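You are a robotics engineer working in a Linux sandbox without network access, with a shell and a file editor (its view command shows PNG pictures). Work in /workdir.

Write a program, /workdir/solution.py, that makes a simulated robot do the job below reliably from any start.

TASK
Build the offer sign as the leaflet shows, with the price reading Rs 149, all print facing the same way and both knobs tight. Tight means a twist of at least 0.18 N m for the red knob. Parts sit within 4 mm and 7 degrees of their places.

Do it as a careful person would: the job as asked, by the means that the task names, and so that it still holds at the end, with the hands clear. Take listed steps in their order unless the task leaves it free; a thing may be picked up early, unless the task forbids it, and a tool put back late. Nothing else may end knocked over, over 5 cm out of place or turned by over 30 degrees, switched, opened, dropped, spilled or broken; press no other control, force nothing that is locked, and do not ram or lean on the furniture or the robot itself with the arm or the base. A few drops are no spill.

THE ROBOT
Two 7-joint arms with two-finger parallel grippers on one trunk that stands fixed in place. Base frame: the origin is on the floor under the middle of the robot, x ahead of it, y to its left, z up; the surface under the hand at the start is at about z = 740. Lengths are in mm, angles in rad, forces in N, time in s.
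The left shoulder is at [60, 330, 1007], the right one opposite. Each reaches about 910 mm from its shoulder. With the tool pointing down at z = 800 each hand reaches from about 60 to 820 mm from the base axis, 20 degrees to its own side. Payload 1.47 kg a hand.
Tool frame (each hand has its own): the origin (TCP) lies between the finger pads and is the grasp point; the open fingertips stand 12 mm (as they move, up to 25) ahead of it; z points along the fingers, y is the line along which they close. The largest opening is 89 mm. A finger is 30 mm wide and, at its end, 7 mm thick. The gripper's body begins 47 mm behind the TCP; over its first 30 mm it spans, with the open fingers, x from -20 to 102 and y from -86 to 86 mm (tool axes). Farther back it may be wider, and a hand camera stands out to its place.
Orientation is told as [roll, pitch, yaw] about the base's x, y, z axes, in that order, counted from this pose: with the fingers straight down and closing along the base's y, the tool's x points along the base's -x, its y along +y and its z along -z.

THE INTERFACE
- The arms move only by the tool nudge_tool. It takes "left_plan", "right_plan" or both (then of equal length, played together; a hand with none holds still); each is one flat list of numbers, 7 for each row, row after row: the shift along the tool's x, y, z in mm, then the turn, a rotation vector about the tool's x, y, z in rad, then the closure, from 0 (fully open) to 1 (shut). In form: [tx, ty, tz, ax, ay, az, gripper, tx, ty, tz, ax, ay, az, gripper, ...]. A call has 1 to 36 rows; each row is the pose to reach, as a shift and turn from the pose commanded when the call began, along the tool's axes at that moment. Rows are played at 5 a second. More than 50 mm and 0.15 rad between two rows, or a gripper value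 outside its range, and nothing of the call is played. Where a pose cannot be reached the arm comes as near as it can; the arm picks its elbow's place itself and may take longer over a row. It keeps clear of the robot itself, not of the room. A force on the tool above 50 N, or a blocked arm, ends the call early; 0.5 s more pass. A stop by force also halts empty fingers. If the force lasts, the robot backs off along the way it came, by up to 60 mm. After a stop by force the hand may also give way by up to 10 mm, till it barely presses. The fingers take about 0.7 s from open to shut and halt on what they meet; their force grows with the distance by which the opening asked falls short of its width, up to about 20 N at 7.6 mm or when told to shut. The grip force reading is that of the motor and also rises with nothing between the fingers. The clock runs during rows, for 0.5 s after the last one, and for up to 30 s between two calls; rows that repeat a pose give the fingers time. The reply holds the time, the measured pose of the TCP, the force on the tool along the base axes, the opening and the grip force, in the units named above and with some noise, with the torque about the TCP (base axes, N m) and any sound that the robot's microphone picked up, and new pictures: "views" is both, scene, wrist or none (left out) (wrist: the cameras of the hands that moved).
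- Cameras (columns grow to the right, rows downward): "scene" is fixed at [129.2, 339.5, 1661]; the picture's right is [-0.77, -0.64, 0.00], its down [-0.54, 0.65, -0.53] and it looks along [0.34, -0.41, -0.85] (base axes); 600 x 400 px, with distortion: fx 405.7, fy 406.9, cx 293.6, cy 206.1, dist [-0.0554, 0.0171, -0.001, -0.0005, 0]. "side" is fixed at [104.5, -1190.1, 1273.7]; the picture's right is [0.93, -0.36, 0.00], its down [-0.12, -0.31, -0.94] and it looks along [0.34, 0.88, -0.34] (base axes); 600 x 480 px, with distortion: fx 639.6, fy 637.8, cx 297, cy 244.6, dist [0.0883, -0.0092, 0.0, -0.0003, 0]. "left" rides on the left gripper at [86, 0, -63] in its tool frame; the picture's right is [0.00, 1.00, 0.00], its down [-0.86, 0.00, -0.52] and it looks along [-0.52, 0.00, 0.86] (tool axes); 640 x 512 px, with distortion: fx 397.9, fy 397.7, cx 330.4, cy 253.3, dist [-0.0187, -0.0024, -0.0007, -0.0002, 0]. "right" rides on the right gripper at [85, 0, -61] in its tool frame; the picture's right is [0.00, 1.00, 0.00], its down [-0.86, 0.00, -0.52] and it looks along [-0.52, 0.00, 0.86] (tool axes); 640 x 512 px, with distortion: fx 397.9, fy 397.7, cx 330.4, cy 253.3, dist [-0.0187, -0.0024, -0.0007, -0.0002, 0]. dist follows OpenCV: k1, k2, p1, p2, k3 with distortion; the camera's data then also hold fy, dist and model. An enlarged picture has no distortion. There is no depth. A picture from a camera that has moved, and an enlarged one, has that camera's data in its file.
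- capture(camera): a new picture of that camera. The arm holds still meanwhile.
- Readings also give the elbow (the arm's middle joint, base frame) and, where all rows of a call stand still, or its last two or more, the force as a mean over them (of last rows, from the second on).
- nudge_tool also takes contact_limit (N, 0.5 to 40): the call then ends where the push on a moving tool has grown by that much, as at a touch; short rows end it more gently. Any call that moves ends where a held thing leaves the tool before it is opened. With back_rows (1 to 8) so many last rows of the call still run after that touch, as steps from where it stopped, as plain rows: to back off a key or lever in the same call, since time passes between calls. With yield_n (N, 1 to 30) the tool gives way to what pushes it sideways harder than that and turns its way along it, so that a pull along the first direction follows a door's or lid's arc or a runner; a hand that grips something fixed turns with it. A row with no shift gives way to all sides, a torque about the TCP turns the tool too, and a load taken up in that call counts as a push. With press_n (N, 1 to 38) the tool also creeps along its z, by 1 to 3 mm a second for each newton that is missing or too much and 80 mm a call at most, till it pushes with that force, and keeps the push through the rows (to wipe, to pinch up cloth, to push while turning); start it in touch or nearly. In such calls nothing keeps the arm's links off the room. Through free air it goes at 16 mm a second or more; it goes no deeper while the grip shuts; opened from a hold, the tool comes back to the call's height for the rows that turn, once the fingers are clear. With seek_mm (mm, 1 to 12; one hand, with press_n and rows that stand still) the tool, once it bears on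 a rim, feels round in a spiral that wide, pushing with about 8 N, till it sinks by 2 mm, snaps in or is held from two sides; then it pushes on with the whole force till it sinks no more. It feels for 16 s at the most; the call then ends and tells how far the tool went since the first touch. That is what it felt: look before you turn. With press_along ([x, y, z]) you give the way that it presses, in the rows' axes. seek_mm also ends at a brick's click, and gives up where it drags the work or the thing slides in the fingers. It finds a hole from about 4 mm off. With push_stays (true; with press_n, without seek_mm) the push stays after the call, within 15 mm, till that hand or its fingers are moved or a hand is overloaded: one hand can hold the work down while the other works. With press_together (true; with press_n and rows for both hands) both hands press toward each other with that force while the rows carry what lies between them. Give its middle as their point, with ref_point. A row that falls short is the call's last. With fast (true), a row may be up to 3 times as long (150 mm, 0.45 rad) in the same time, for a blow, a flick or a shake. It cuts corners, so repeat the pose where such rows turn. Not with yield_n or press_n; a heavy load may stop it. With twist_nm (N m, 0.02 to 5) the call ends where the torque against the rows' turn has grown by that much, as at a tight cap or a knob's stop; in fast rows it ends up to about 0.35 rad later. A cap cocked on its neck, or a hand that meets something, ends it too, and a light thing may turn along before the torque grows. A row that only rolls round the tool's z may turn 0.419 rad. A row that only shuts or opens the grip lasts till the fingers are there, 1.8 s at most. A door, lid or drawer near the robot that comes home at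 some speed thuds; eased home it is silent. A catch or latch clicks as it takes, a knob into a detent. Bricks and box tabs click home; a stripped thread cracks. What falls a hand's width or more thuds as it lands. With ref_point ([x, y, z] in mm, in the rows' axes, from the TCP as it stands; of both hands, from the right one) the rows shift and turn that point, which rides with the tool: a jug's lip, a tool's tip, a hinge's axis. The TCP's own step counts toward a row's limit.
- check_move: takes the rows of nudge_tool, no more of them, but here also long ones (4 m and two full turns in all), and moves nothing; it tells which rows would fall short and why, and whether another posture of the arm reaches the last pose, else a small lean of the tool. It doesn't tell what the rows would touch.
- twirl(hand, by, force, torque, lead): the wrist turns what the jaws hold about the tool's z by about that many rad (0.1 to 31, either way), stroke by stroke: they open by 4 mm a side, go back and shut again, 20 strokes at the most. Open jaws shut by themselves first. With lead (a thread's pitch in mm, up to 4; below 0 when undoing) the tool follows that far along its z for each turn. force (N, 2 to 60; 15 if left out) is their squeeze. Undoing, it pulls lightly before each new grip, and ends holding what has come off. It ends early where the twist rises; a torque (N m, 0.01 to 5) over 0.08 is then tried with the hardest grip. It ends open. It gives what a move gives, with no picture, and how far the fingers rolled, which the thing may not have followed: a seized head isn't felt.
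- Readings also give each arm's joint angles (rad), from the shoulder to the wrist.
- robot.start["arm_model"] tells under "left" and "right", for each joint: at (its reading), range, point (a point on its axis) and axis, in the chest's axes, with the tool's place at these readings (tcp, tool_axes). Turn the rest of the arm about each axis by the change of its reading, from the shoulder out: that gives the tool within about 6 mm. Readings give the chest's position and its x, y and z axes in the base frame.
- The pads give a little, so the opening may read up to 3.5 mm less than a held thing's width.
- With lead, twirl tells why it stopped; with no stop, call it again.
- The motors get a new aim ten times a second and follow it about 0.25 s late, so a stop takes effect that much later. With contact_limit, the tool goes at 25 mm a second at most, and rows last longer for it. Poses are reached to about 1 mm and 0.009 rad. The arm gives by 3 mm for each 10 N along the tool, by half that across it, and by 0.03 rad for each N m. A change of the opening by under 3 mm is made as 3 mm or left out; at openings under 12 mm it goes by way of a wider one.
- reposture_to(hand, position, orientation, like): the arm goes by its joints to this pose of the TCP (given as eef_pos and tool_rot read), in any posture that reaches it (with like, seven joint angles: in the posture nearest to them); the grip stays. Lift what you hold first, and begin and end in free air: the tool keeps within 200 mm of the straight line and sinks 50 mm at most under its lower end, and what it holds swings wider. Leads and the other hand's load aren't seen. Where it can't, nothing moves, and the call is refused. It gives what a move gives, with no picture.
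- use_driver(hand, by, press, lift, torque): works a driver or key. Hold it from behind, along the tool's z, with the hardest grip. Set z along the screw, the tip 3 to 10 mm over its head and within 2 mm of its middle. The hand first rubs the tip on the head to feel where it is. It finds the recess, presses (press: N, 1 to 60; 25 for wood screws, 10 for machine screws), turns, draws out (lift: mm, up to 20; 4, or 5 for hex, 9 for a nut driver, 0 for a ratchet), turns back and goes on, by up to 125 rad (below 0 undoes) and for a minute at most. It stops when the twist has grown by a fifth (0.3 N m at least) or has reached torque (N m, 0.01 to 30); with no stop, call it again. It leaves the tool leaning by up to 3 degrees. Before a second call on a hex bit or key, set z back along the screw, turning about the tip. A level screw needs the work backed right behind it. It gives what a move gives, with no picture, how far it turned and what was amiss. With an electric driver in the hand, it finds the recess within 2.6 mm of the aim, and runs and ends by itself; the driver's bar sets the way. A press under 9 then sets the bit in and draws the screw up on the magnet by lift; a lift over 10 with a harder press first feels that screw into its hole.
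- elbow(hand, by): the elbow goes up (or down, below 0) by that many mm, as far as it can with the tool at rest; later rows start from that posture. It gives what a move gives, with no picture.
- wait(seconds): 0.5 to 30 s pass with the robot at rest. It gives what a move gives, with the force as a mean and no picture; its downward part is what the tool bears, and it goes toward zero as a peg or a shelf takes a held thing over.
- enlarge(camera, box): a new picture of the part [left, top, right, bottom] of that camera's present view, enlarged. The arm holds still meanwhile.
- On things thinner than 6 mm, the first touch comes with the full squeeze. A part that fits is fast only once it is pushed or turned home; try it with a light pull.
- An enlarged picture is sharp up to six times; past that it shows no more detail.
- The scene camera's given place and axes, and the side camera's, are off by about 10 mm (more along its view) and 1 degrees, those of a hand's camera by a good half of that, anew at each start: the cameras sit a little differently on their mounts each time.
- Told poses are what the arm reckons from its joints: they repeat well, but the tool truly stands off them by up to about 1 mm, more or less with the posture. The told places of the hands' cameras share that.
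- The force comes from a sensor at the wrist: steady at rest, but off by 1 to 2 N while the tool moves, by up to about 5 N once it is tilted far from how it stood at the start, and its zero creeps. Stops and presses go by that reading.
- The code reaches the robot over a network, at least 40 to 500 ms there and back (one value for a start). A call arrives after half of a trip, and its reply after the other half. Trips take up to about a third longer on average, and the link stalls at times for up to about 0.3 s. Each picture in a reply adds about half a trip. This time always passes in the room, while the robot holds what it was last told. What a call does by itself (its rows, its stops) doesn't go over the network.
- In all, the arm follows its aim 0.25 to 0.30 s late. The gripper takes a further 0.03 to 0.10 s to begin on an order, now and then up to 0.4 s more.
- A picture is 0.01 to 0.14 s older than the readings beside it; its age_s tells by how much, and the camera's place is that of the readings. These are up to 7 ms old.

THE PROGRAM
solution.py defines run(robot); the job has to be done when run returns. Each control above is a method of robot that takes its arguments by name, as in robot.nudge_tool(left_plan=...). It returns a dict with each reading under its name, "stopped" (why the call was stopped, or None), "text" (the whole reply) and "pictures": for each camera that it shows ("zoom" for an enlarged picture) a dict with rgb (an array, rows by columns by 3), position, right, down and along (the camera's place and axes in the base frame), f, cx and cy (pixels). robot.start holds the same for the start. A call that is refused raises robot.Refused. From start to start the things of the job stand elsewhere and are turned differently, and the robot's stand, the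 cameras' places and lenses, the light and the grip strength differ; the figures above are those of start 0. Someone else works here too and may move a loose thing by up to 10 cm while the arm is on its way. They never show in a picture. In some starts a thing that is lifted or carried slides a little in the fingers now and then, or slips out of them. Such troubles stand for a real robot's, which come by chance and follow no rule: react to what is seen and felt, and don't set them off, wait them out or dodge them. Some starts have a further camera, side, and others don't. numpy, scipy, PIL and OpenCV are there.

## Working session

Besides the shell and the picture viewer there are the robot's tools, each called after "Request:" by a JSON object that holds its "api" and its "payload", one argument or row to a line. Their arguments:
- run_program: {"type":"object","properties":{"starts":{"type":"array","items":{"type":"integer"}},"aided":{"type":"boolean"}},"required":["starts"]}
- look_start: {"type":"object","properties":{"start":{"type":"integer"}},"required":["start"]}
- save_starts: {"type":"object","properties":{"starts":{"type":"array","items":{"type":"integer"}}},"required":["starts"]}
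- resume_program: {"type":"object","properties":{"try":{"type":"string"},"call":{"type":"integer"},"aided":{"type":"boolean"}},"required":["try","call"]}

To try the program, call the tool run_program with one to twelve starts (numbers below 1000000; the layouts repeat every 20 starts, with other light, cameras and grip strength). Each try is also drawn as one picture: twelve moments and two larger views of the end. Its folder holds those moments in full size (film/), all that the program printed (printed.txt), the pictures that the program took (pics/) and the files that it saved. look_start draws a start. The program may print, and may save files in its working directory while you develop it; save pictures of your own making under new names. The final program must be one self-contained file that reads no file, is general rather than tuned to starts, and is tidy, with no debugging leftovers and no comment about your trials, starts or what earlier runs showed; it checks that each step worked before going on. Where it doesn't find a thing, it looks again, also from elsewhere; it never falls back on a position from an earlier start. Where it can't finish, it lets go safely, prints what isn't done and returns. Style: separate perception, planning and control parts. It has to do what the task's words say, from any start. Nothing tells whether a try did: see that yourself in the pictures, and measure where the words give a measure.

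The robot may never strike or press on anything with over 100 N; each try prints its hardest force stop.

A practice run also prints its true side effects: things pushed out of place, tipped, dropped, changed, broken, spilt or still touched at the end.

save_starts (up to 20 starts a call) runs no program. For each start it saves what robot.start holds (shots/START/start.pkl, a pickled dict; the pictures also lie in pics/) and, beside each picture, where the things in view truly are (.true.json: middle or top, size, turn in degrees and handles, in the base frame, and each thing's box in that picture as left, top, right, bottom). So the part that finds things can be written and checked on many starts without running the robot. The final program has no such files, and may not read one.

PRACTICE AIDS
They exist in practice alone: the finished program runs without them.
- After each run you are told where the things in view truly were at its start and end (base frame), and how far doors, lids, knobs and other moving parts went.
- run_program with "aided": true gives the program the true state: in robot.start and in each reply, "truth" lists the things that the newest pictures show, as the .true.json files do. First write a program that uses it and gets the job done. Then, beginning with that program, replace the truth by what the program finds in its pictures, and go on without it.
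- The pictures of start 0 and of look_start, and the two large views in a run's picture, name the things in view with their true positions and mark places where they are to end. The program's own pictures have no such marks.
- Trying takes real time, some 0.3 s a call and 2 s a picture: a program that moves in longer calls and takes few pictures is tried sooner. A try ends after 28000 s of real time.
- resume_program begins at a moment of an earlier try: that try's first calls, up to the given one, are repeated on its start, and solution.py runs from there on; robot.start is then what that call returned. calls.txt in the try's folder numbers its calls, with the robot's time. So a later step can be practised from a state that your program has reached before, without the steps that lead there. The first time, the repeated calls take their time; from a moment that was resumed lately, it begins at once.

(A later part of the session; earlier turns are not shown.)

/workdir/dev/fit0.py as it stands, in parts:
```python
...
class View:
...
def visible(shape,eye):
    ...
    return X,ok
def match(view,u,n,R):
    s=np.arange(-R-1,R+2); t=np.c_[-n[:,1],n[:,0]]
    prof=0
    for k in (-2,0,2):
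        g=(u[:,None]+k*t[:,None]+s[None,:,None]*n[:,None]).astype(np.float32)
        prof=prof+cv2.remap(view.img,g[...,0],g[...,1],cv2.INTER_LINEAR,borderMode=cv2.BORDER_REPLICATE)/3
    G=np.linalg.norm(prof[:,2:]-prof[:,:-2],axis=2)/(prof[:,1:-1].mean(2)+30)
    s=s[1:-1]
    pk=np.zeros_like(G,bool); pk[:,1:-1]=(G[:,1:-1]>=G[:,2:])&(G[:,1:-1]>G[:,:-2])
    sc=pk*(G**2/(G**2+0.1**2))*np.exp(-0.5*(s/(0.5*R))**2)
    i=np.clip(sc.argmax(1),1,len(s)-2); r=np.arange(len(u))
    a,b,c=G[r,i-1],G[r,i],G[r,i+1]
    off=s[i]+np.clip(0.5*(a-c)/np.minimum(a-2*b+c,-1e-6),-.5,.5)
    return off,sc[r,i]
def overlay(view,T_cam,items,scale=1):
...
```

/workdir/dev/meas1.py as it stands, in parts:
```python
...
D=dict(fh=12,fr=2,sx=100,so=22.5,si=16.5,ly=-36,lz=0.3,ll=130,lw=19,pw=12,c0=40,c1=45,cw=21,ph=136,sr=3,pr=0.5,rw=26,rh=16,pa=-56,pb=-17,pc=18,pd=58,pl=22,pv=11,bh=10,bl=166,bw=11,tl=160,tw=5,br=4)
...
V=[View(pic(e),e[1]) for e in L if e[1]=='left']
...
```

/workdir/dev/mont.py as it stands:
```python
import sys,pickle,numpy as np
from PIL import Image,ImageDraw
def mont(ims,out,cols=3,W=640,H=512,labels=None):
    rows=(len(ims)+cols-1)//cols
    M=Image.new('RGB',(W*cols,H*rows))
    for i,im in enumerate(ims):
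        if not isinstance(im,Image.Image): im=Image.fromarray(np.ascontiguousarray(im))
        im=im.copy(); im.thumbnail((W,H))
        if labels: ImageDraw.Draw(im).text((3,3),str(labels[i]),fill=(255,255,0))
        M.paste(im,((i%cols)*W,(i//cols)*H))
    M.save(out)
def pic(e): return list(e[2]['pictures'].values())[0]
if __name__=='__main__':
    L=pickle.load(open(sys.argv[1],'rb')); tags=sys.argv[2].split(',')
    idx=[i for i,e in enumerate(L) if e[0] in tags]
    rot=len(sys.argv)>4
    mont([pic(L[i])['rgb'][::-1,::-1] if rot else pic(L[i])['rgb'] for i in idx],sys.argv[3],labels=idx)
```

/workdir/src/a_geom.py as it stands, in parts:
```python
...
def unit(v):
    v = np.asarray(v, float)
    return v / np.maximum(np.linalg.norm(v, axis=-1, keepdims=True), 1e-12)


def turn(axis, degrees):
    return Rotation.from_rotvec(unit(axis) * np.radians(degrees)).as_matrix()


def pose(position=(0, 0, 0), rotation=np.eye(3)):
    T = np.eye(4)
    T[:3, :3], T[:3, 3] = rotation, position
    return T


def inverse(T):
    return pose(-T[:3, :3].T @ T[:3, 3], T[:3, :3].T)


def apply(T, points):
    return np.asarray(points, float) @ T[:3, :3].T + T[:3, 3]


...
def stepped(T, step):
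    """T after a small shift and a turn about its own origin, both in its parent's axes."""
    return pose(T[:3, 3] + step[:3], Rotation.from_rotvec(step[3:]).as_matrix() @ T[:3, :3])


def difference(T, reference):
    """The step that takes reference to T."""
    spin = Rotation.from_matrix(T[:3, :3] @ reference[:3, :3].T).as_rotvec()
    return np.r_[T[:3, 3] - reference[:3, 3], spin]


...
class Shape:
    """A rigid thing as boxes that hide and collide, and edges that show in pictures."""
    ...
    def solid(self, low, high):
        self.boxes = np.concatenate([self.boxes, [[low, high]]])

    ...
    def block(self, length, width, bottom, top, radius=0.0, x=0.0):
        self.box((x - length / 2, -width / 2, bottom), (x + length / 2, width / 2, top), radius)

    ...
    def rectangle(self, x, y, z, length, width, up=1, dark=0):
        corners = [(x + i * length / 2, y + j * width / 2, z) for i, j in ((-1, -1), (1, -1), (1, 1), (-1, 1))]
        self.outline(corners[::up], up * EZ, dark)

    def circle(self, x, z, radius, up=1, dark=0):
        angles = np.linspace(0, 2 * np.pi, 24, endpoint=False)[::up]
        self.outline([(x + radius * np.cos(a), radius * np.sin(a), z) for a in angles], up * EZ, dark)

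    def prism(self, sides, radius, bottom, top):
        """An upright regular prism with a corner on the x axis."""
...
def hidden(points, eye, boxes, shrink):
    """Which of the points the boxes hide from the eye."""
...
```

View /tmp/a.png

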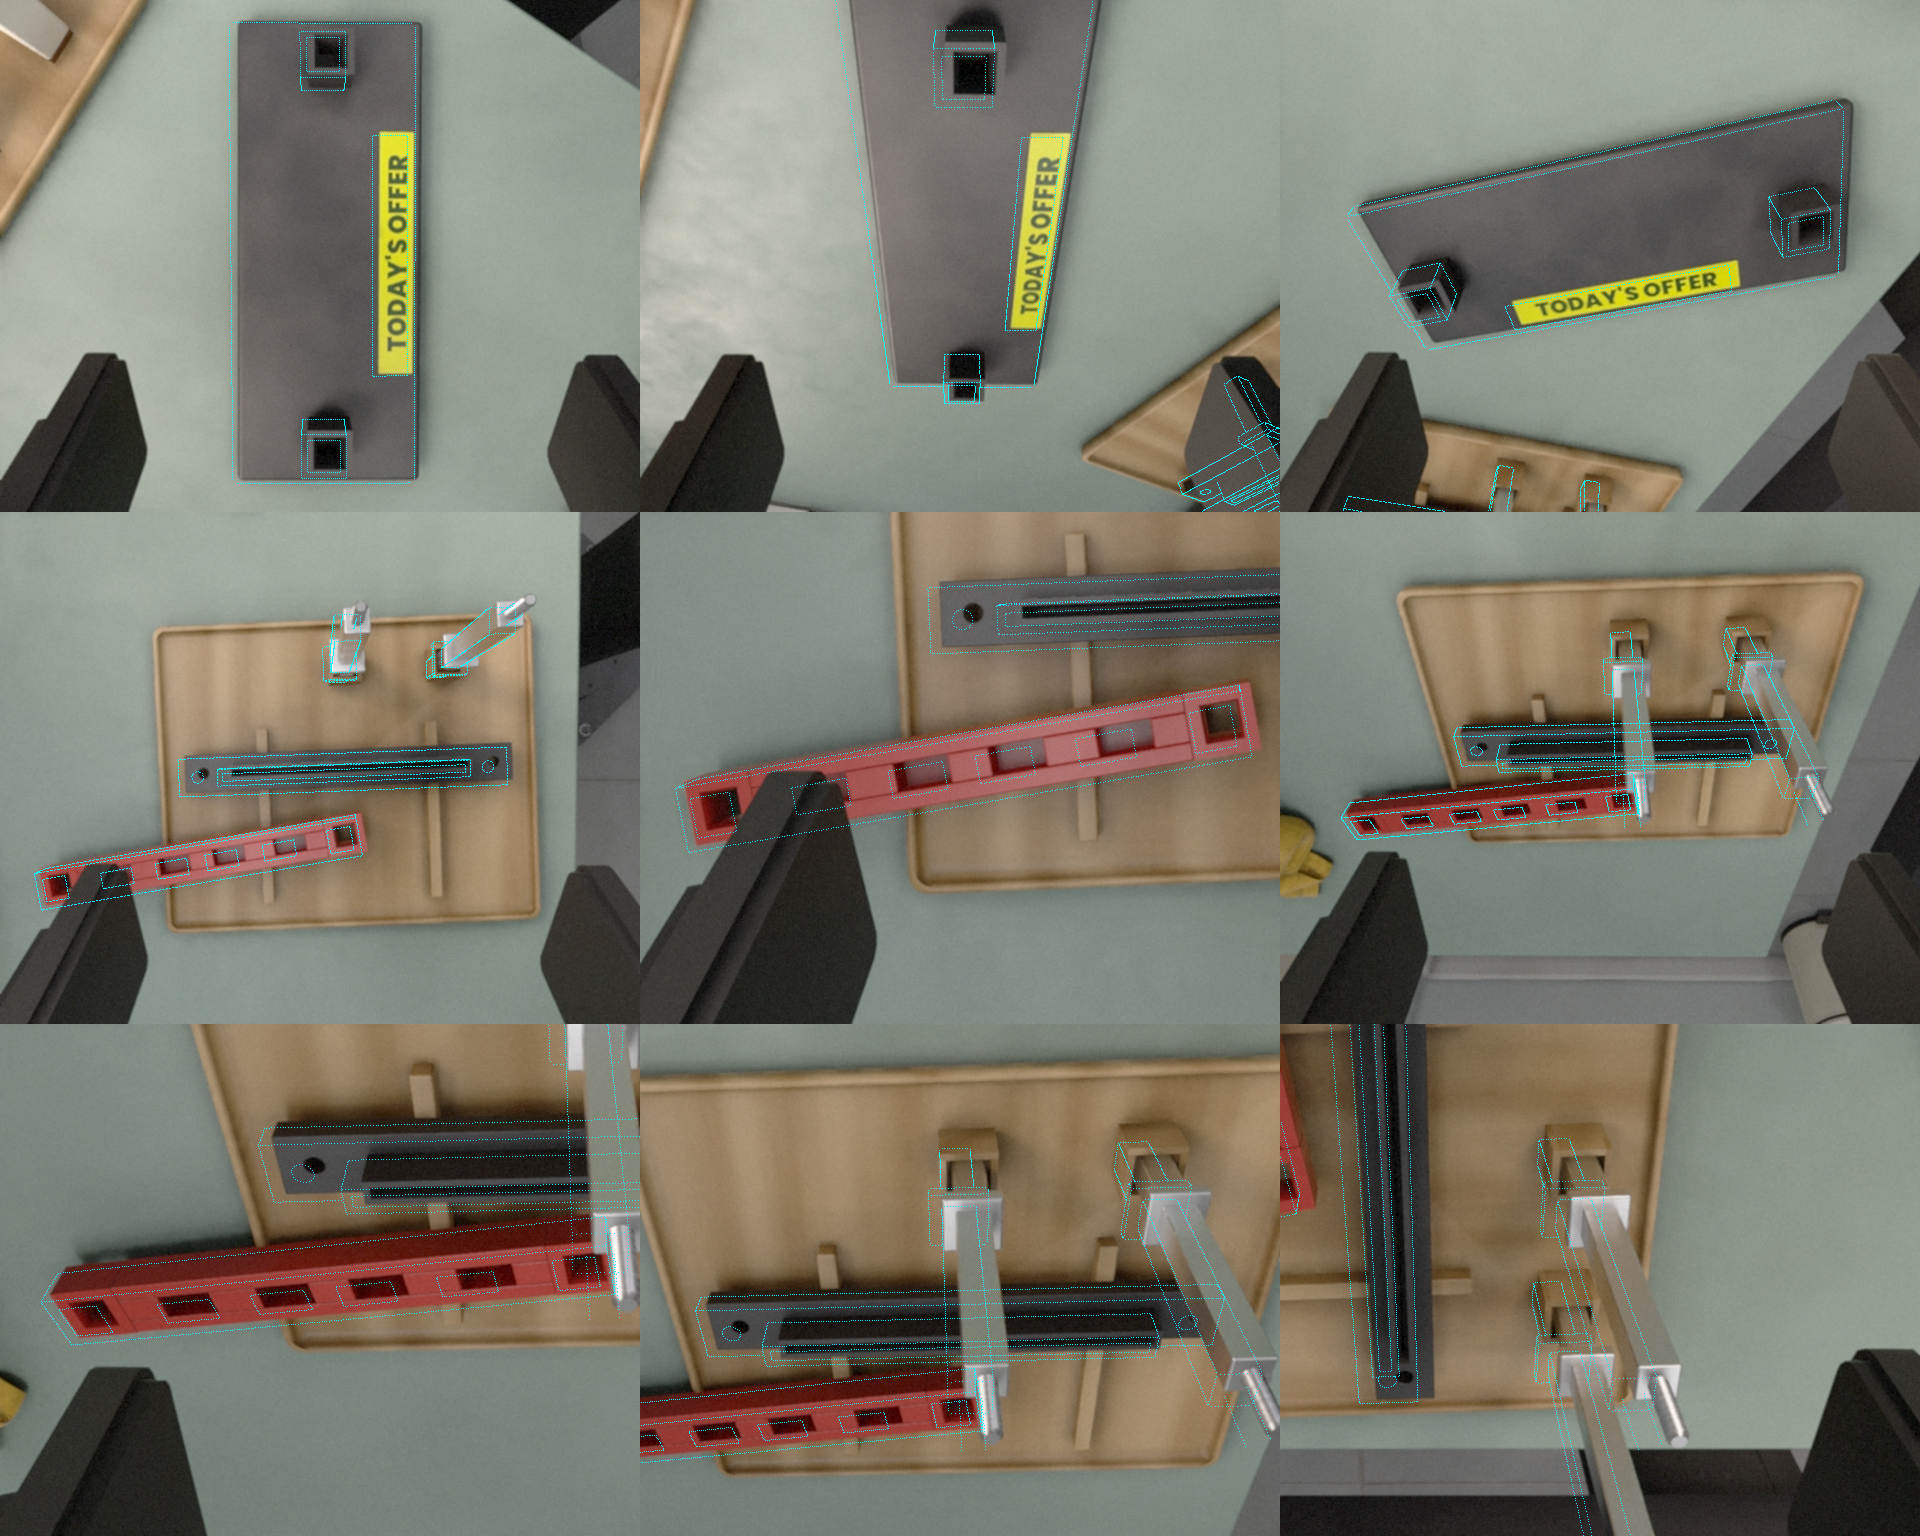

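```bash
cd /workdir; cat >> dev/fit0.py <<'E'
import a_geom
_counts=None; _ci=0
def _edge(self,a,b,normal,other=None,radius=0.0,dark=0):
    global _ci
    a,b=np.asarray(a,float),np.asarray(b,float)
    count=max(1,int(round(np.linalg.norm(b-a))))
    if _counts is not None:
        if _ci<len(_counts): count=_counts[_ci]
        else: _counts.append(count)
        _ci+=1
    pts=a+(np.arange(count)[:,None]+0.5)/count*(b-a)
    rest=np.r_[unit(b-a),normal,normal if other is None else other,radius,dark]
    self.edges=np.vstack([self.edges,np.c_[pts,np.tile(rest,(count,1))]])
a_geom.Shape.edge=_edge
def build(f,D,counts):
    global _counts,_ci
    _counts=counts; _ci=0; s=f(D); _counts=None; return s
def bundle(V,B,D,free,reaches,M,J=None,sig=(0.3,0.0007),usebody=None,dsig=3.):
    """B list of [f,T]; M dict hand->4x4"""
    nb,nv=len(B),len(V); hands=sorted(M); 
    if J is None: J=[np.zeros(6) for v in V]
    oM=6*nb; oJ=oM+6*len(hands); oD=oJ+6*nv; N=oD+len(free)
    for reach in reaches:
        H=np.zeros((N,N)); g=np.zeros(N); stats=[]
        SH=[];DS=[]
        for f,T in B:
            c=[]; s=build(f,D,c); SH.append(s); ds={}
            for k in free:
                s2=build(f,{**D,k:D[k]+0.01},c)
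                if np.abs(s2.edges-s.edges).max()>1e-9: ds[k]=s2
            DS.append(ds)
        for iv,v in enumerate(V):
            C=v.told@M[v.hand]@stepped(np.eye(4),J[iv]); Ci=inverse(C); rs=[]
            for ib,(f,T) in enumerate(B):
                if usebody and not usebody(iv,ib): continue
                s=SH[ib]; eye=apply(inverse(T),C[:3,3]); X,ok=visible(s,eye); W=apply(T,X)
                for jb,(f2,T2) in enumerate(B):
                    if jb!=ib: ok&=~hidden(apply(inverse(T2),W),apply(inverse(T2),C[:3,3]),SH[jb].boxes,-1)
                q=apply(Ci,W); u=v.c+v.f*q[:,:2]/q[:,2:]
                h,w=v.img.shape[:2]; ok&=(q[:,2]>30)&(u[:,0]>5)&(u[:,0]<w-5)&(u[:,1]>5)&(u[:,1]<h-5)
                if ok.sum()<10: continue
                q=q[ok];u=u[ok]; Rc=Ci[:3,:3]@T[:3,:3]; d=s.edges[ok,3:6]@Rc.T
                t=d[:,:2]*q[:,2:]-q[:,:2]*d[:,2:]; t=unit(t); n=np.c_[t[:,1],-t[:,0]]
                ppm=v.f/np.median(q[:,2]); R=int(max(3,min(60,reach*ppm)))
                off,sc=match(v,u,n,R)
                G=v.f/q[:,2:]*np.c_[n,-(n*q[:,:2]).sum(1)/q[:,2]]
                Gw=G@C[:3,:3].T; A=np.zeros((len(u),N))
                A[:,6*ib:6*ib+6]=np.c_[Gw,np.cross(W[ok]-T[:3,3],Gw)]
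                Jc=-np.c_[G,np.cross(q,G)]; ih=hands.index(v.hand)
                A[:,oM+6*ih:oM+6*ih+6]=Jc; A[:,oJ+6*iv:oJ+6*iv+6]=Jc
                for k,s2 in DS[ib].items():
                    X2,_=visible(s2,eye); dX=((X2-X)[ok]/0.01); dX[np.abs(dX).max(1)>3]=0
                    A[:,oD+free.index(k)]=((dX@Rc.T)*G).sum(1)
                sg=max(0.6,R/4); wt=sc/(1+(off/sg)**2)**2/sg**2*0.2
                H+=A.T@(A*wt[:,None]); g+=A.T@(wt*off); rs+=list(off[sc>0.3])
            stats.append(np.median(np.abs(rs)) if rs else -1)
            P=1/np.repeat(sig,3)**2; sl=slice(oJ+6*iv,oJ+6*iv+6); H[sl,sl]+=np.diag(P); g[sl]-=P*J[iv]
        for ih,h in enumerate(hands):
            P=1/np.repeat([6,0.012],3)**2; sl=slice(oM+6*ih,oM+6*ih+6); H[sl,sl]+=np.diag(P); g[sl]-=P*difference(M[h],np.eye(4))
        for ib in range(nb): sl=slice(6*ib,6*ib+6); H[sl,sl]+=np.diag(1/np.repeat([3,0.03],3)**2)
        H[oD:,oD:]+=np.eye(len(free))/dsig**2
        x=np.linalg.solve(H,g)
        for ib in range(nb): B[ib][1]=stepped(B[ib][1],x[6*ib:6*ib+6])
        for ih,h in enumerate(hands): M[h]=M[h]@stepped(np.eye(4),x[oM+6*ih:oM+6*ih+6])
        for iv in range(nv): J[iv]=J[iv]+x[oJ+6*iv:oJ+6*iv+6]
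        for i,k in enumerate(free): D[k]+=x[oD+i]
    print('res',np.round(stats,2)); print({h:np.round(difference(M[h],np.eye(4)),4) for h in M}); print({k:round(float(D[k]),2) for k in free})
    for f,T in B: print(f.__name__,np.round(T[:3,3],2),np.round(Rotation.from_matrix(T[:3,:3]).as_euler('xyz',degrees=True),2))
    return J
E
cat > dev/meas2.py <<'E'
from meas1 import *
np.set_printoptions(suppress=True,linewidth=170)
B=[list(b) for b in B]; M={'left':np.eye(4)}
D.update(pw=13,c0=48,c1=53,bl=160,tl=155)
J=bundle(V,B,D,[],[8,8,6,6,4,4,3,3],M,sig=(0.05,0.0001))
J=bundle(V,B,D,list(D),[4,4,3,3,3,2,2,2,1.5,1,1,1,.6,.6],M)
print(np.round(J,4))
pickle.dump((B,D,M,J),open('/tmp/m2.pkl','wb'))
mont([overlay(V[i],V[i].told@M['left']@stepped(np.eye(4),J[i]),[(f(D),T) for f,T in B]) for i in (1,7,6,11,10,18,15,17,22)],'/tmp/a.png')
E
cd dev; time python3 meas2.py
```

```text
res [ 0.48  2.92  2.35  0.66  3.83  2.17  0.56 10.15  5.47  1.05  1.98  1.45  1.03  5.33  0.56  0.7   0.94  0.88  2.47  0.9   0.95  1.35  1.54  5.02  0.9   1.49  1.45  1.78
  1.7 ]
{'left': array([ 1.1843,  2.554 , -0.2129,  0.0063, -0.0036,  0.001 ])}
{}
foot [438.41 -47.91 739.41] [   2.48   -0.11 -147.4 ]
post [438.69 180.58 745.99] [ -0.29  -0.09 -88.29]
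post [369.   178.89 745.92] [  0.24   0.07 -83.61]
red [536.64 314.98 749.75] [  -1.28   -2.44 -170.09]
black [435.72 252.93 755.15] [ 0.88 -0.33  2.04]
res [0.52 0.8  0.82 0.58 0.87 0.39 0.19 0.26 0.22 0.54 0.74 0.34 0.31 1.8  0.28 0.34 0.35 0.26 0.84 0.38 0.25 0.27 0.21 0.97 0.44 0.7  0.8  0.49 0.2 ]
{'left': array([ 1.6866,  2.6208, -1.5054,  0.0072, -0.0053,  0.0038])}
{'fh': 11.31, 'fr': 0.72, 'sx': 100.42, 'so': 22.94, 'si': 16.66, 'ly': -35.93, 'lz': 1.09, 'll': 132.49, 'lw': 20.09, 'pw': 12.38, 'c0': 51.87, 'c1': 55.56, 'cw': 21.36, 'ph': 139.84, 'sr': 3.11, 'pr': -0.05, 'rw': 26.15, 'rh': 15.33, 'pa': -58.5, 'pb': -16.8, 'pc': 18.39, 'pd': 55.77, 'pl': 21.51, 'pv': 11.09, 'bh': 9.29, 'bl': 160.89, 'bw': 9.89, 'tl': 152.71, 'tw': 4.34, 'br': 4.31}
foot [438.24 -48.35 740.13] [   3.1    -0.1  -147.61]
post [438.81 180.64 742.31] [ -0.16  -0.07 -89.4 ]
post [368.12 178.42 742.58] [  0.06  -0.15 -84.85]
red [536.15 314.87 748.98] [  -0.74   -2.52 -170.25]
black [435.88 253.38 754.51] [ 2.41 -0.19  1.9 ]
[[-0.1771 -0.0703 -0.097   0.0002 -0.0004  0.0001]
 [-0.0663 -0.2406  0.1253  0.0004 -0.0001  0.    ]
 [-0.0392 -0.0135  0.0242 -0.     -0.0001  0.    ]
 [-0.2343  0.0622  0.2074  0.0001 -0.0006  0.0001]
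 [ 0.0803  0.0859 -0.0378 -0.0002  0.0001 -0.0001]
 [ 0.0018 -0.1258 -0.08    0.0002  0.     -0.    ]
 [-0.1153  0.2601  0.2177 -0.0003 -0.0001 -0.0004]
 [-0.051  -0.0348 -0.0563 -0.0001 -0.0001  0.    ]
 [-0.0739 -0.0251 -0.0275 -0.0001 -0.0001 -0.    ]
 [ 0.1069  0.0391  0.046   0.      0.0002 -0.    ]
 [ 0.0851  0.011  -0.002  -0.      0.0002  0.    ]
 [-0.122   0.0696  0.0529 -0.0002 -0.0001  0.0002]
 [-0.1191  0.0776  0.0045 -0.0001 -0.0002  0.0002]
 [ 0.0683  0.015  -0.0012 -0.      0.0001  0.    ]
 [ 0.2632 -0.0285 -0.286  -0.0003  0.0003 -0.0003]
 [ 0.1037 -0.0614 -0.1059  0.0002 -0.0002  0.0004]
 [ 0.105   0.0355 -0.0265  0.0002  0.0002  0.0004]
 [ 0.136   0.0629  0.0056  0.0001  0.0002  0.0002]
 [-0.05   -0.125  -0.0236  0.0001 -0.      0.0001]
 [-0.1118  0.1198 -0.0344 -0.0003 -0.0001 -0.0003]
 [-0.0801  0.0582 -0.0124 -0.0001 -0.0001 -0.0002]
 [-0.096   0.0221 -0.0263 -0.0001  0.0001 -0.0004]
 [-0.1137  0.0746  0.0001 -0.0002  0.     -0.0004]
 [-0.0492 -0.068   0.0136  0.0001 -0.0002 -0.    ]
 [ 0.1425  0.062  -0.0285 -0.0002  0.0003  0.0002]
 [ 0.0004 -0.0293  0.0892  0.0001 -0.      0.0001]
 [ 0.1524 -0.0709  0.1626  0.0003  0.0003  0.    ]
 [ 0.1034 -0.2251 -0.0602  0.0003  0.0002  0.    ]
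 [ 0.1542  0.0692 -0.0473 -0.0002  0.0001  0.0002]]
real	0m37.068s
user	1m5.587s
sys	0m0.445s
```

View /tmp/a.png

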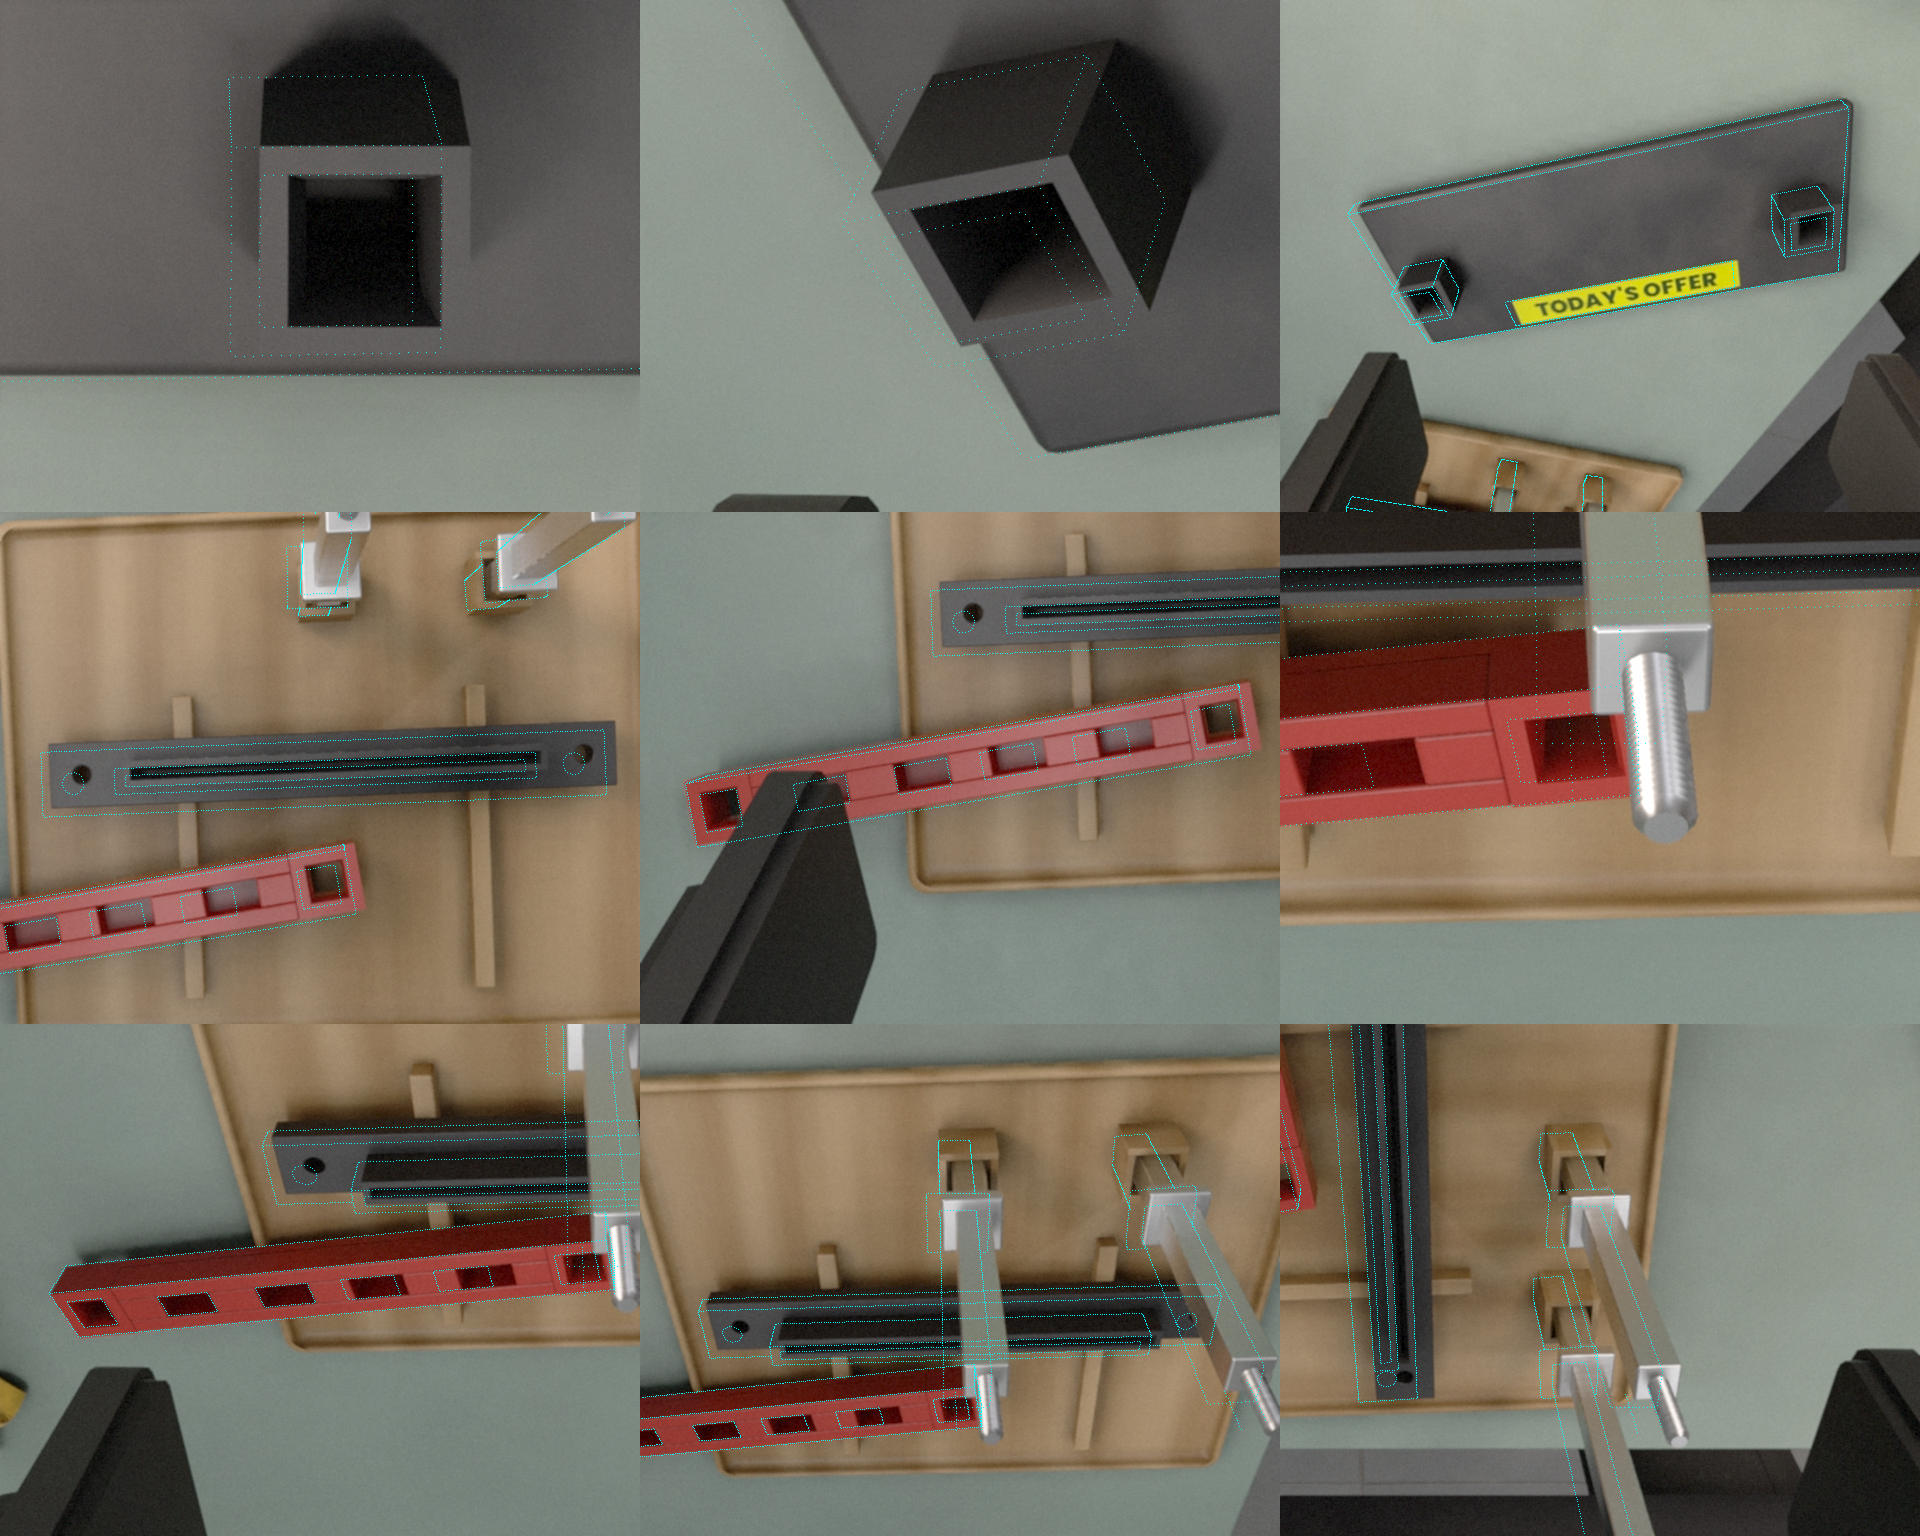

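```bash
cd /workdir; python3 - <<'E'
s=open('dev/fit0.py').read()
s=s.replace("def match(view,u,n,R):","def match(view,u,n,R,glob=False):")
s=s.replace("""    sc=pk*(G**2/(G**2+0.1**2))*np.exp(-0.5*(s/(0.5*R))**2)
""","""    S=pk*(G**2/(G**2+0.1**2))
    if glob:
        w=max(1.,R/12); Sb=cv2.GaussianBlur(S.astype(np.float32),(int(6*w)|1,1),w)
        gx=np.linspace(-R*.7,R*.7,25); sh=np.stack(np.meshgrid(gx,gx),-1).reshape(-1,2)
        idx=np.clip(np.round(n@sh.T).astype(int)+R,0,2*R); best=sh[np.take_along_axis(Sb,idx,1).sum(0).argmax()]
        sc=S*np.exp(-0.5*((s-(n@best)[:,None])/(2*w))**2)
    else: sc=S*np.exp(-0.5*(s/(0.5*R))**2)
""")
s=s.replace("usebody=None,dsig=3.):","usebody=None,dsig=3.,glob=False):").replace("off,sc=match(v,u,n,R)","off,sc=match(v,u,n,R,glob)").replace("min(60,reach*ppm)","min(100,reach*ppm)").replace("sg=max(0.6,R/4)","sg=max(0.6,R/(1 if glob else 4))")
open('dev/fit0.py','w').write(s)
E
cat > dev/meas2.py <<'E'
from meas1 import *
np.set_printoptions(suppress=True,linewidth=170)
B=[list(b) for b in B]; M={'left':np.eye(4)}
D.update(pw=12.5,c0=47,c1=52,bl=158,tl=153,bw=10,tw=4.5,pa=-57,pb=-17,pc=20,pd=61,ll=132,lw=20,ly=-36)
J=bundle(V,B,D,[],[10,8,6,5],M,sig=(0.05,0.0001),glob=True)
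J=bundle(V,B,D,list(D),[3,3,3,2,2,2,1.5,1,1,1,.6,.6],M)
print(np.round(J,4)[::3])
pickle.dump((B,D,M,J),open('/tmp/m2.pkl','wb'))
mont([overlay(V[i],V[i].told@M['left']@stepped(np.eye(4),J[i]),[(f(D),T) for f,T in B]) for i in (1,7,6,11,10,18,15,17,22)],'/tmp/a.png')
E
cd dev; export OMP_NUM_THREADS=1; time python3 meas2.py
```

```text
res [0.35 3.85 3.54 0.66 5.31 2.98 0.62 3.22 3.36 0.54 0.6  0.58 0.39 2.31 0.7  0.5  0.56 0.59 1.3  0.49 0.34 0.46 0.39 1.91 0.62 0.41 0.55 0.81 3.05]
{'left': array([-6.1156,  4.6149, -0.8227,  0.0105,  0.0028, -0.004 ])}
{}
foot [439.93 -48.68 739.91] [  -0.33   -0.02 -147.13]
post [440.02 179.29 748.27] [ -0.08  -0.39 -87.45]
post [369.98 176.49 749.12] [ -0.12  -0.36 -87.15]
red [537.48 313.49 752.11] [  -0.62   -2.46 -169.68]
black [437.15 250.02 754.32] [0.03 0.08 2.44]
res [0.18 0.29 0.27 0.22 0.32 0.32 0.2  0.41 0.39 0.33 0.27 0.28 0.23 0.73 0.41 0.3  0.35 0.35 0.61 0.29 0.2  0.26 0.28 0.67 0.4  0.25 0.31 0.27 0.83]
{'left': array([-5.9292,  4.5705, -0.5802,  0.0095,  0.002 , -0.0033])}
{'fh': 12.04, 'fr': 3.01, 'sx': 100.12, 'so': 22.79, 'si': 16.55, 'ly': -36.13, 'lz': 0.6, 'll': 130.88, 'lw': 19.11, 'pw': 11.8, 'c0': 46.3, 'c1': 51.52, 'cw': 20.71, 'ph': 134.69, 'sr': 2.97, 'pr': 0.4, 'rw': 25.82, 'rh': 14.92, 'pa': -56.58, 'pb': -18.66, 'pc': 19.35, 'pd': 61.9, 'pl': 21.46, 'pv': 11.57, 'bh': 9.63, 'bl': 155.94, 'bw': 10.12, 'tl': 155.91, 'tw': 4.49, 'br': 3.53}
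foot [440.06 -48.33 740.14] [  -0.01   -0.13 -147.17]
post [439.97 180.01 749.23] [ -0.05  -0.14 -88.46]
post [370.04 177.03 749.25] [ -0.08  -0.26 -87.03]
red [537.43 313.35 752.74] [  -0.31   -2.5  -169.74]
black [436.99 250.14 755.01] [-0.06  0.01  2.37]
[[ 0.2211  0.089   0.0386  0.0001  0.0003  0.0001]
 [ 0.138   0.2463 -0.1289 -0.0007  0.0001  0.0003]
 [ 0.152   0.3243 -0.244  -0.0001  0.0003 -0.0003]
 [ 0.0634  0.0057  0.1082  0.0002  0.0003  0.    ]
 [ 0.0651 -0.0405  0.1373  0.0001 -0.0001  0.0001]
 [ 0.0702  0.0551 -0.1928 -0.0003  0.0002 -0.0002]
 [ 0.0482  0.0765 -0.0033 -0.     -0.0001 -0.0001]
 [-0.0515 -0.0598 -0.1264 -0.0001  0.0002  0.0002]
 [-0.0048 -0.1171 -0.1966 -0.0003 -0.     -0.0002]
 [-0.0326 -0.122   0.135   0.0004 -0.0004 -0.0006]]
real	0m32.630s
user	0m32.188s
sys	0m0.340s
```

View /tmp/a.png

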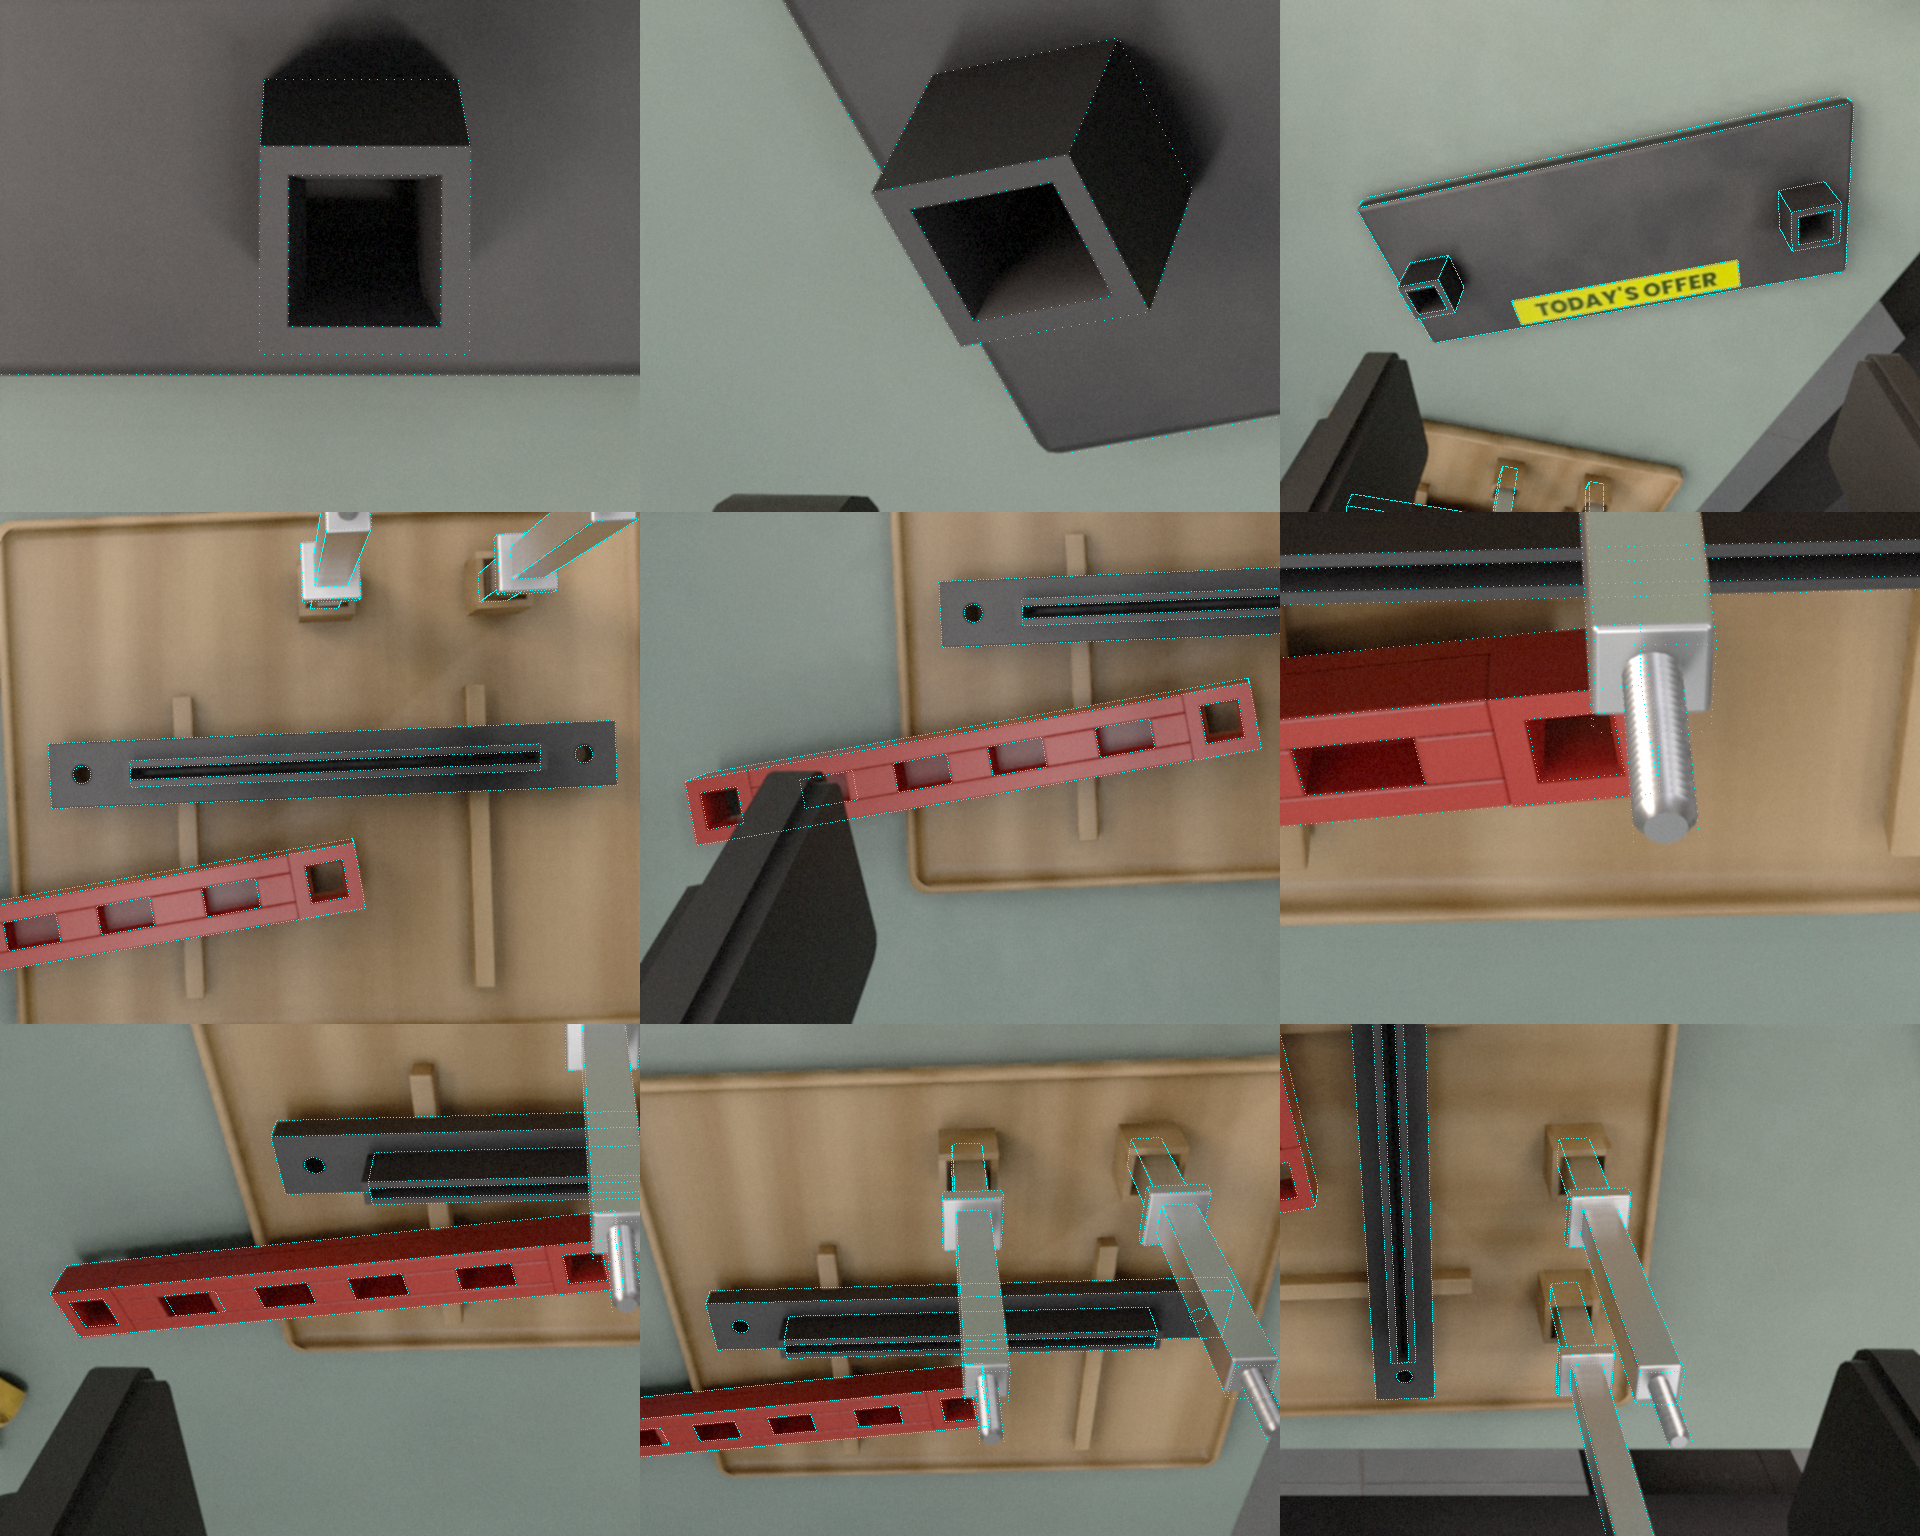

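```bash
cd /workdir/dev; export OMP_NUM_THREADS=1; cat > meas3.py <<'E'
from meas1 import *
np.set_printoptions(suppress=True,linewidth=170)
B,D,M,J=pickle.load(open('/tmp/m2.pkl','rb'))
for b in B[1:3]: b[1][2,3]=746
D.update(c0=50,c1=54.7,ph=135.5,pa=-59,bl=162,sr=3)
def post(d):
    s=Shape(); s.box((-d['pw']/2,-d['pw']/2,22),(d['pw']/2,d['pw']/2,d['c0']),d['pr']); s.block(d['cw'],d['cw'],d['c0'],d['c1'],d['pr']); s.block(d['pw'],d['pw'],d['c1'],d['ph'],d['pr']); s.rod(d['sr'],d['ph'],155); s.circle(0,156,d['tr'])
    s.block(d['ho'],d['ho'],0,22); s.rectangle(0,0,22,d['hi'],d['hi']); return s
D.update(tr=2.2,ho=22.5,hi=16.5)
for b in B[1:3]: b[0]=post
J=bundle(V,B,D,list(D),[3,2,2,1.5,1,1,1,.6,.6],M,J)
mont([overlay(V[i],V[i].told@M['left']@stepped(np.eye(4),J[i]),[(f(D),T) for f,T in B]) for i in (18,17,22,23,28,15)],'/tmp/a.png')
E
cat > meas4.py <<'E'
from meas1 import *
np.set_printoptions(suppress=True,linewidth=170)
V=[View(pic(e),e[1]) for e in L if e[1]=='right' and e[0]!='leaf']
def blk(n):
    def f(d):
        s=Shape(); s.block(d[n],d['t'],d['b0'],66,d['r']); s.block(d['hl'],d['hw'],-2,d['b0']); return s
    f.__name__=n; return f
def knob(d):
    s=Shape(); s.prism(10,d['kr'],d['k0'],16); s.circle(0,16,d['kh']); s.solid((-9,-9,d['k0']),(9,9,16)); return s
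def poster(d):
    s=Shape(); s.block(d['PL'],d['pt'],0,70); s.block(d['SL'],d['SW'],0,d['SH']); s.rectangle(0,0,d['SH'],d['IL'],d['IW']); return s
D=dict(t=20,b0=12,r=1.2,hl=28,hw=18,rs=44,one=30,four=38,nine=39,seven=37,five=40,kr=14,k0=6,kh=3.3,PL=150,pt=1.2,SL=162,SW=11,SH=16,IL=156,IW=5)
B=[[blk(n),pose([x,y,748],turn(EZ,-89))] for n,x,y in (('rs',426,-318),('one',499,-242),('four',502,-386),('nine',424,-243),('seven',427,-390),('five',501,-314))]
B+=[[knob,pose([368,-276,746],turn(EZ,1))],[knob,pose([369,-356,746],turn(EZ,1))],[poster,pose([573,-313,746],turn(EZ,-89))]]
M={'right':np.eye(4)}
J=bundle(V,B,D,[],[10,8,6,5],M,sig=(0.05,0.0001),glob=True)
J=bundle(V,B,D,list(D),[3,3,3,2,2,2,1.5,1,1,1,.6,.6],M)
mont([overlay(V[i],V[i].told@M['right']@stepped(np.eye(4),J[i]),[(f(D),T) for f,T in B]) for i in (1,5,6,7,9,10,11,14,15)],'/tmp/b.png')
pickle.dump((M,J,[b[1] for b in B]),open('/tmp/m4.pkl','wb'))
E
python3 meas3.py > /tmp/o3 & python3 meas4.py; wait; cat /tmp/o3
```

```text
res [0.66 1.92 1.51 1.08 0.71 1.19 1.65 0.98 0.64 0.87 1.08 0.93 0.57 1.81 1.35 0.92]
{'right': array([ -2.4044,  -3.0923, -14.2927,  -0.0057,  -0.0013,   0.0049])}
{}
rs [ 425.73 -318.69  746.64] [ -0.07   0.01 -89.11]
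one [ 499.1  -243.37  746.53] [ -0.43  -0.23 -89.26]
four [ 500.86 -386.18  746.9 ] [ -0.47  -0.01 -89.19]
nine [ 424.68 -244.3   746.5 ] [ -0.11  -0.01 -89.2 ]
seven [ 426.49 -390.21  746.93] [ -0.09  -0.1  -88.78]
five [ 500.06 -314.68  746.84] [ -0.4   -0.02 -89.19]
knob [ 368.35 -276.71  745.31] [ 0.01 -0.04  1.01]
knob [ 369.24 -356.15  745.37] [ 0.02 -0.02  1.08]
poster [ 574.   -314.25  745.75] [  3.05  -0.15 -89.13]
res [0.24 0.11 0.21 0.22 0.24 0.16 0.45 0.25 0.31 0.1  0.49 0.17 0.15 0.19 0.5  0.22]
{'right': array([ -2.1509,  -2.2111, -16.4129,  -0.0034,  -0.0023,   0.0045])}
{'t': 19.63, 'b0': 10.38, 'r': 0.71, 'hl': 29.91, 'hw': 19.56, 'rs': 43.87, 'one': 29.98, 'four': 38.07, 'nine': 38.94, 'seven': 37.03, 'five': 40.09, 'kr': 14.06, 'k0': 5.09, 'kh': 2.75, 'PL': 149.81, 'pt': 1.61, 'SL': 160.36, 'SW': 11.25, 'SH': 15.85, 'IL': 157.32, 'IW': 4.02}
rs [ 425.37 -318.78  747.58] [ -0.22  -0.15 -89.43]
one [ 499.46 -242.71  747.53] [ -0.28  -0.03 -89.09]
four [ 501.25 -387.03  747.67] [ -0.39  -0.44 -89.57]
nine [ 424.49 -243.64  747.56] [ -0.12   0.   -89.46]
seven [ 426.21 -391.01  747.73] [ -0.28  -0.5  -89.15]
five [ 500.3  -314.82  747.7 ] [ -0.36  -0.2  -89.35]
knob [ 367.73 -276.45  745.67] [-0.07 -0.02  0.71]
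knob [ 368.78 -356.52  745.79] [-0.34 -0.27  0.59]
poster [ 574.38 -313.78  745.8 ] [  2.25  -0.11 -89.26]
res [0.17 0.32 0.25 0.22 0.32 0.29 0.21 0.4  0.37 0.33 0.27 0.26 0.23 0.94 0.41 0.31 0.32 0.33 0.51 0.3  0.21 0.27 0.29 0.84 0.4  0.26 0.32 0.29 1.01]
{'left': array([-5.9066,  4.4402, -0.5446,  0.009 ,  0.0019, -0.0039])}
{'fh': 12.07, 'fr': 3.0, 'sx': 100.14, 'so': 22.79, 'si': 16.55, 'ly': -36.12, 'lz': 0.64, 'll': 130.93, 'lw': 19.1, 'pw': 11.85, 'c0': 49.13, 'c1': 54.44, 'cw': 20.77, 'ph': 134.7, 'sr': 2.99, 'pr': 0.5, 'rw': 25.81, 'rh': 14.93, 'pa': -59.79, 'pb': -18.64, 'pc': 19.37, 'pd': 61.9, 'pl': 21.47, 'pv': 11.56, 'bh': 9.64, 'bl': 160.77, 'bw': 10.1, 'tl': 155.89, 'tw': 4.49, 'br': 3.53, 'tr': 2.03, 'ho': 22.03, 'hi': 16.4}
foot [440.07 -48.28 740.16] [  -0.02   -0.12 -147.13]
post [439.96 180.08 746.37] [ -0.06  -0.09 -87.88]
post [370.03 177.16 746.31] [ -0.08  -0.1  -87.2 ]
red [537.42 313.42 752.8 ] [  -0.32   -2.48 -169.7 ]
black [437.01 250.14 755.02] [-0.05  0.01  2.41]
```

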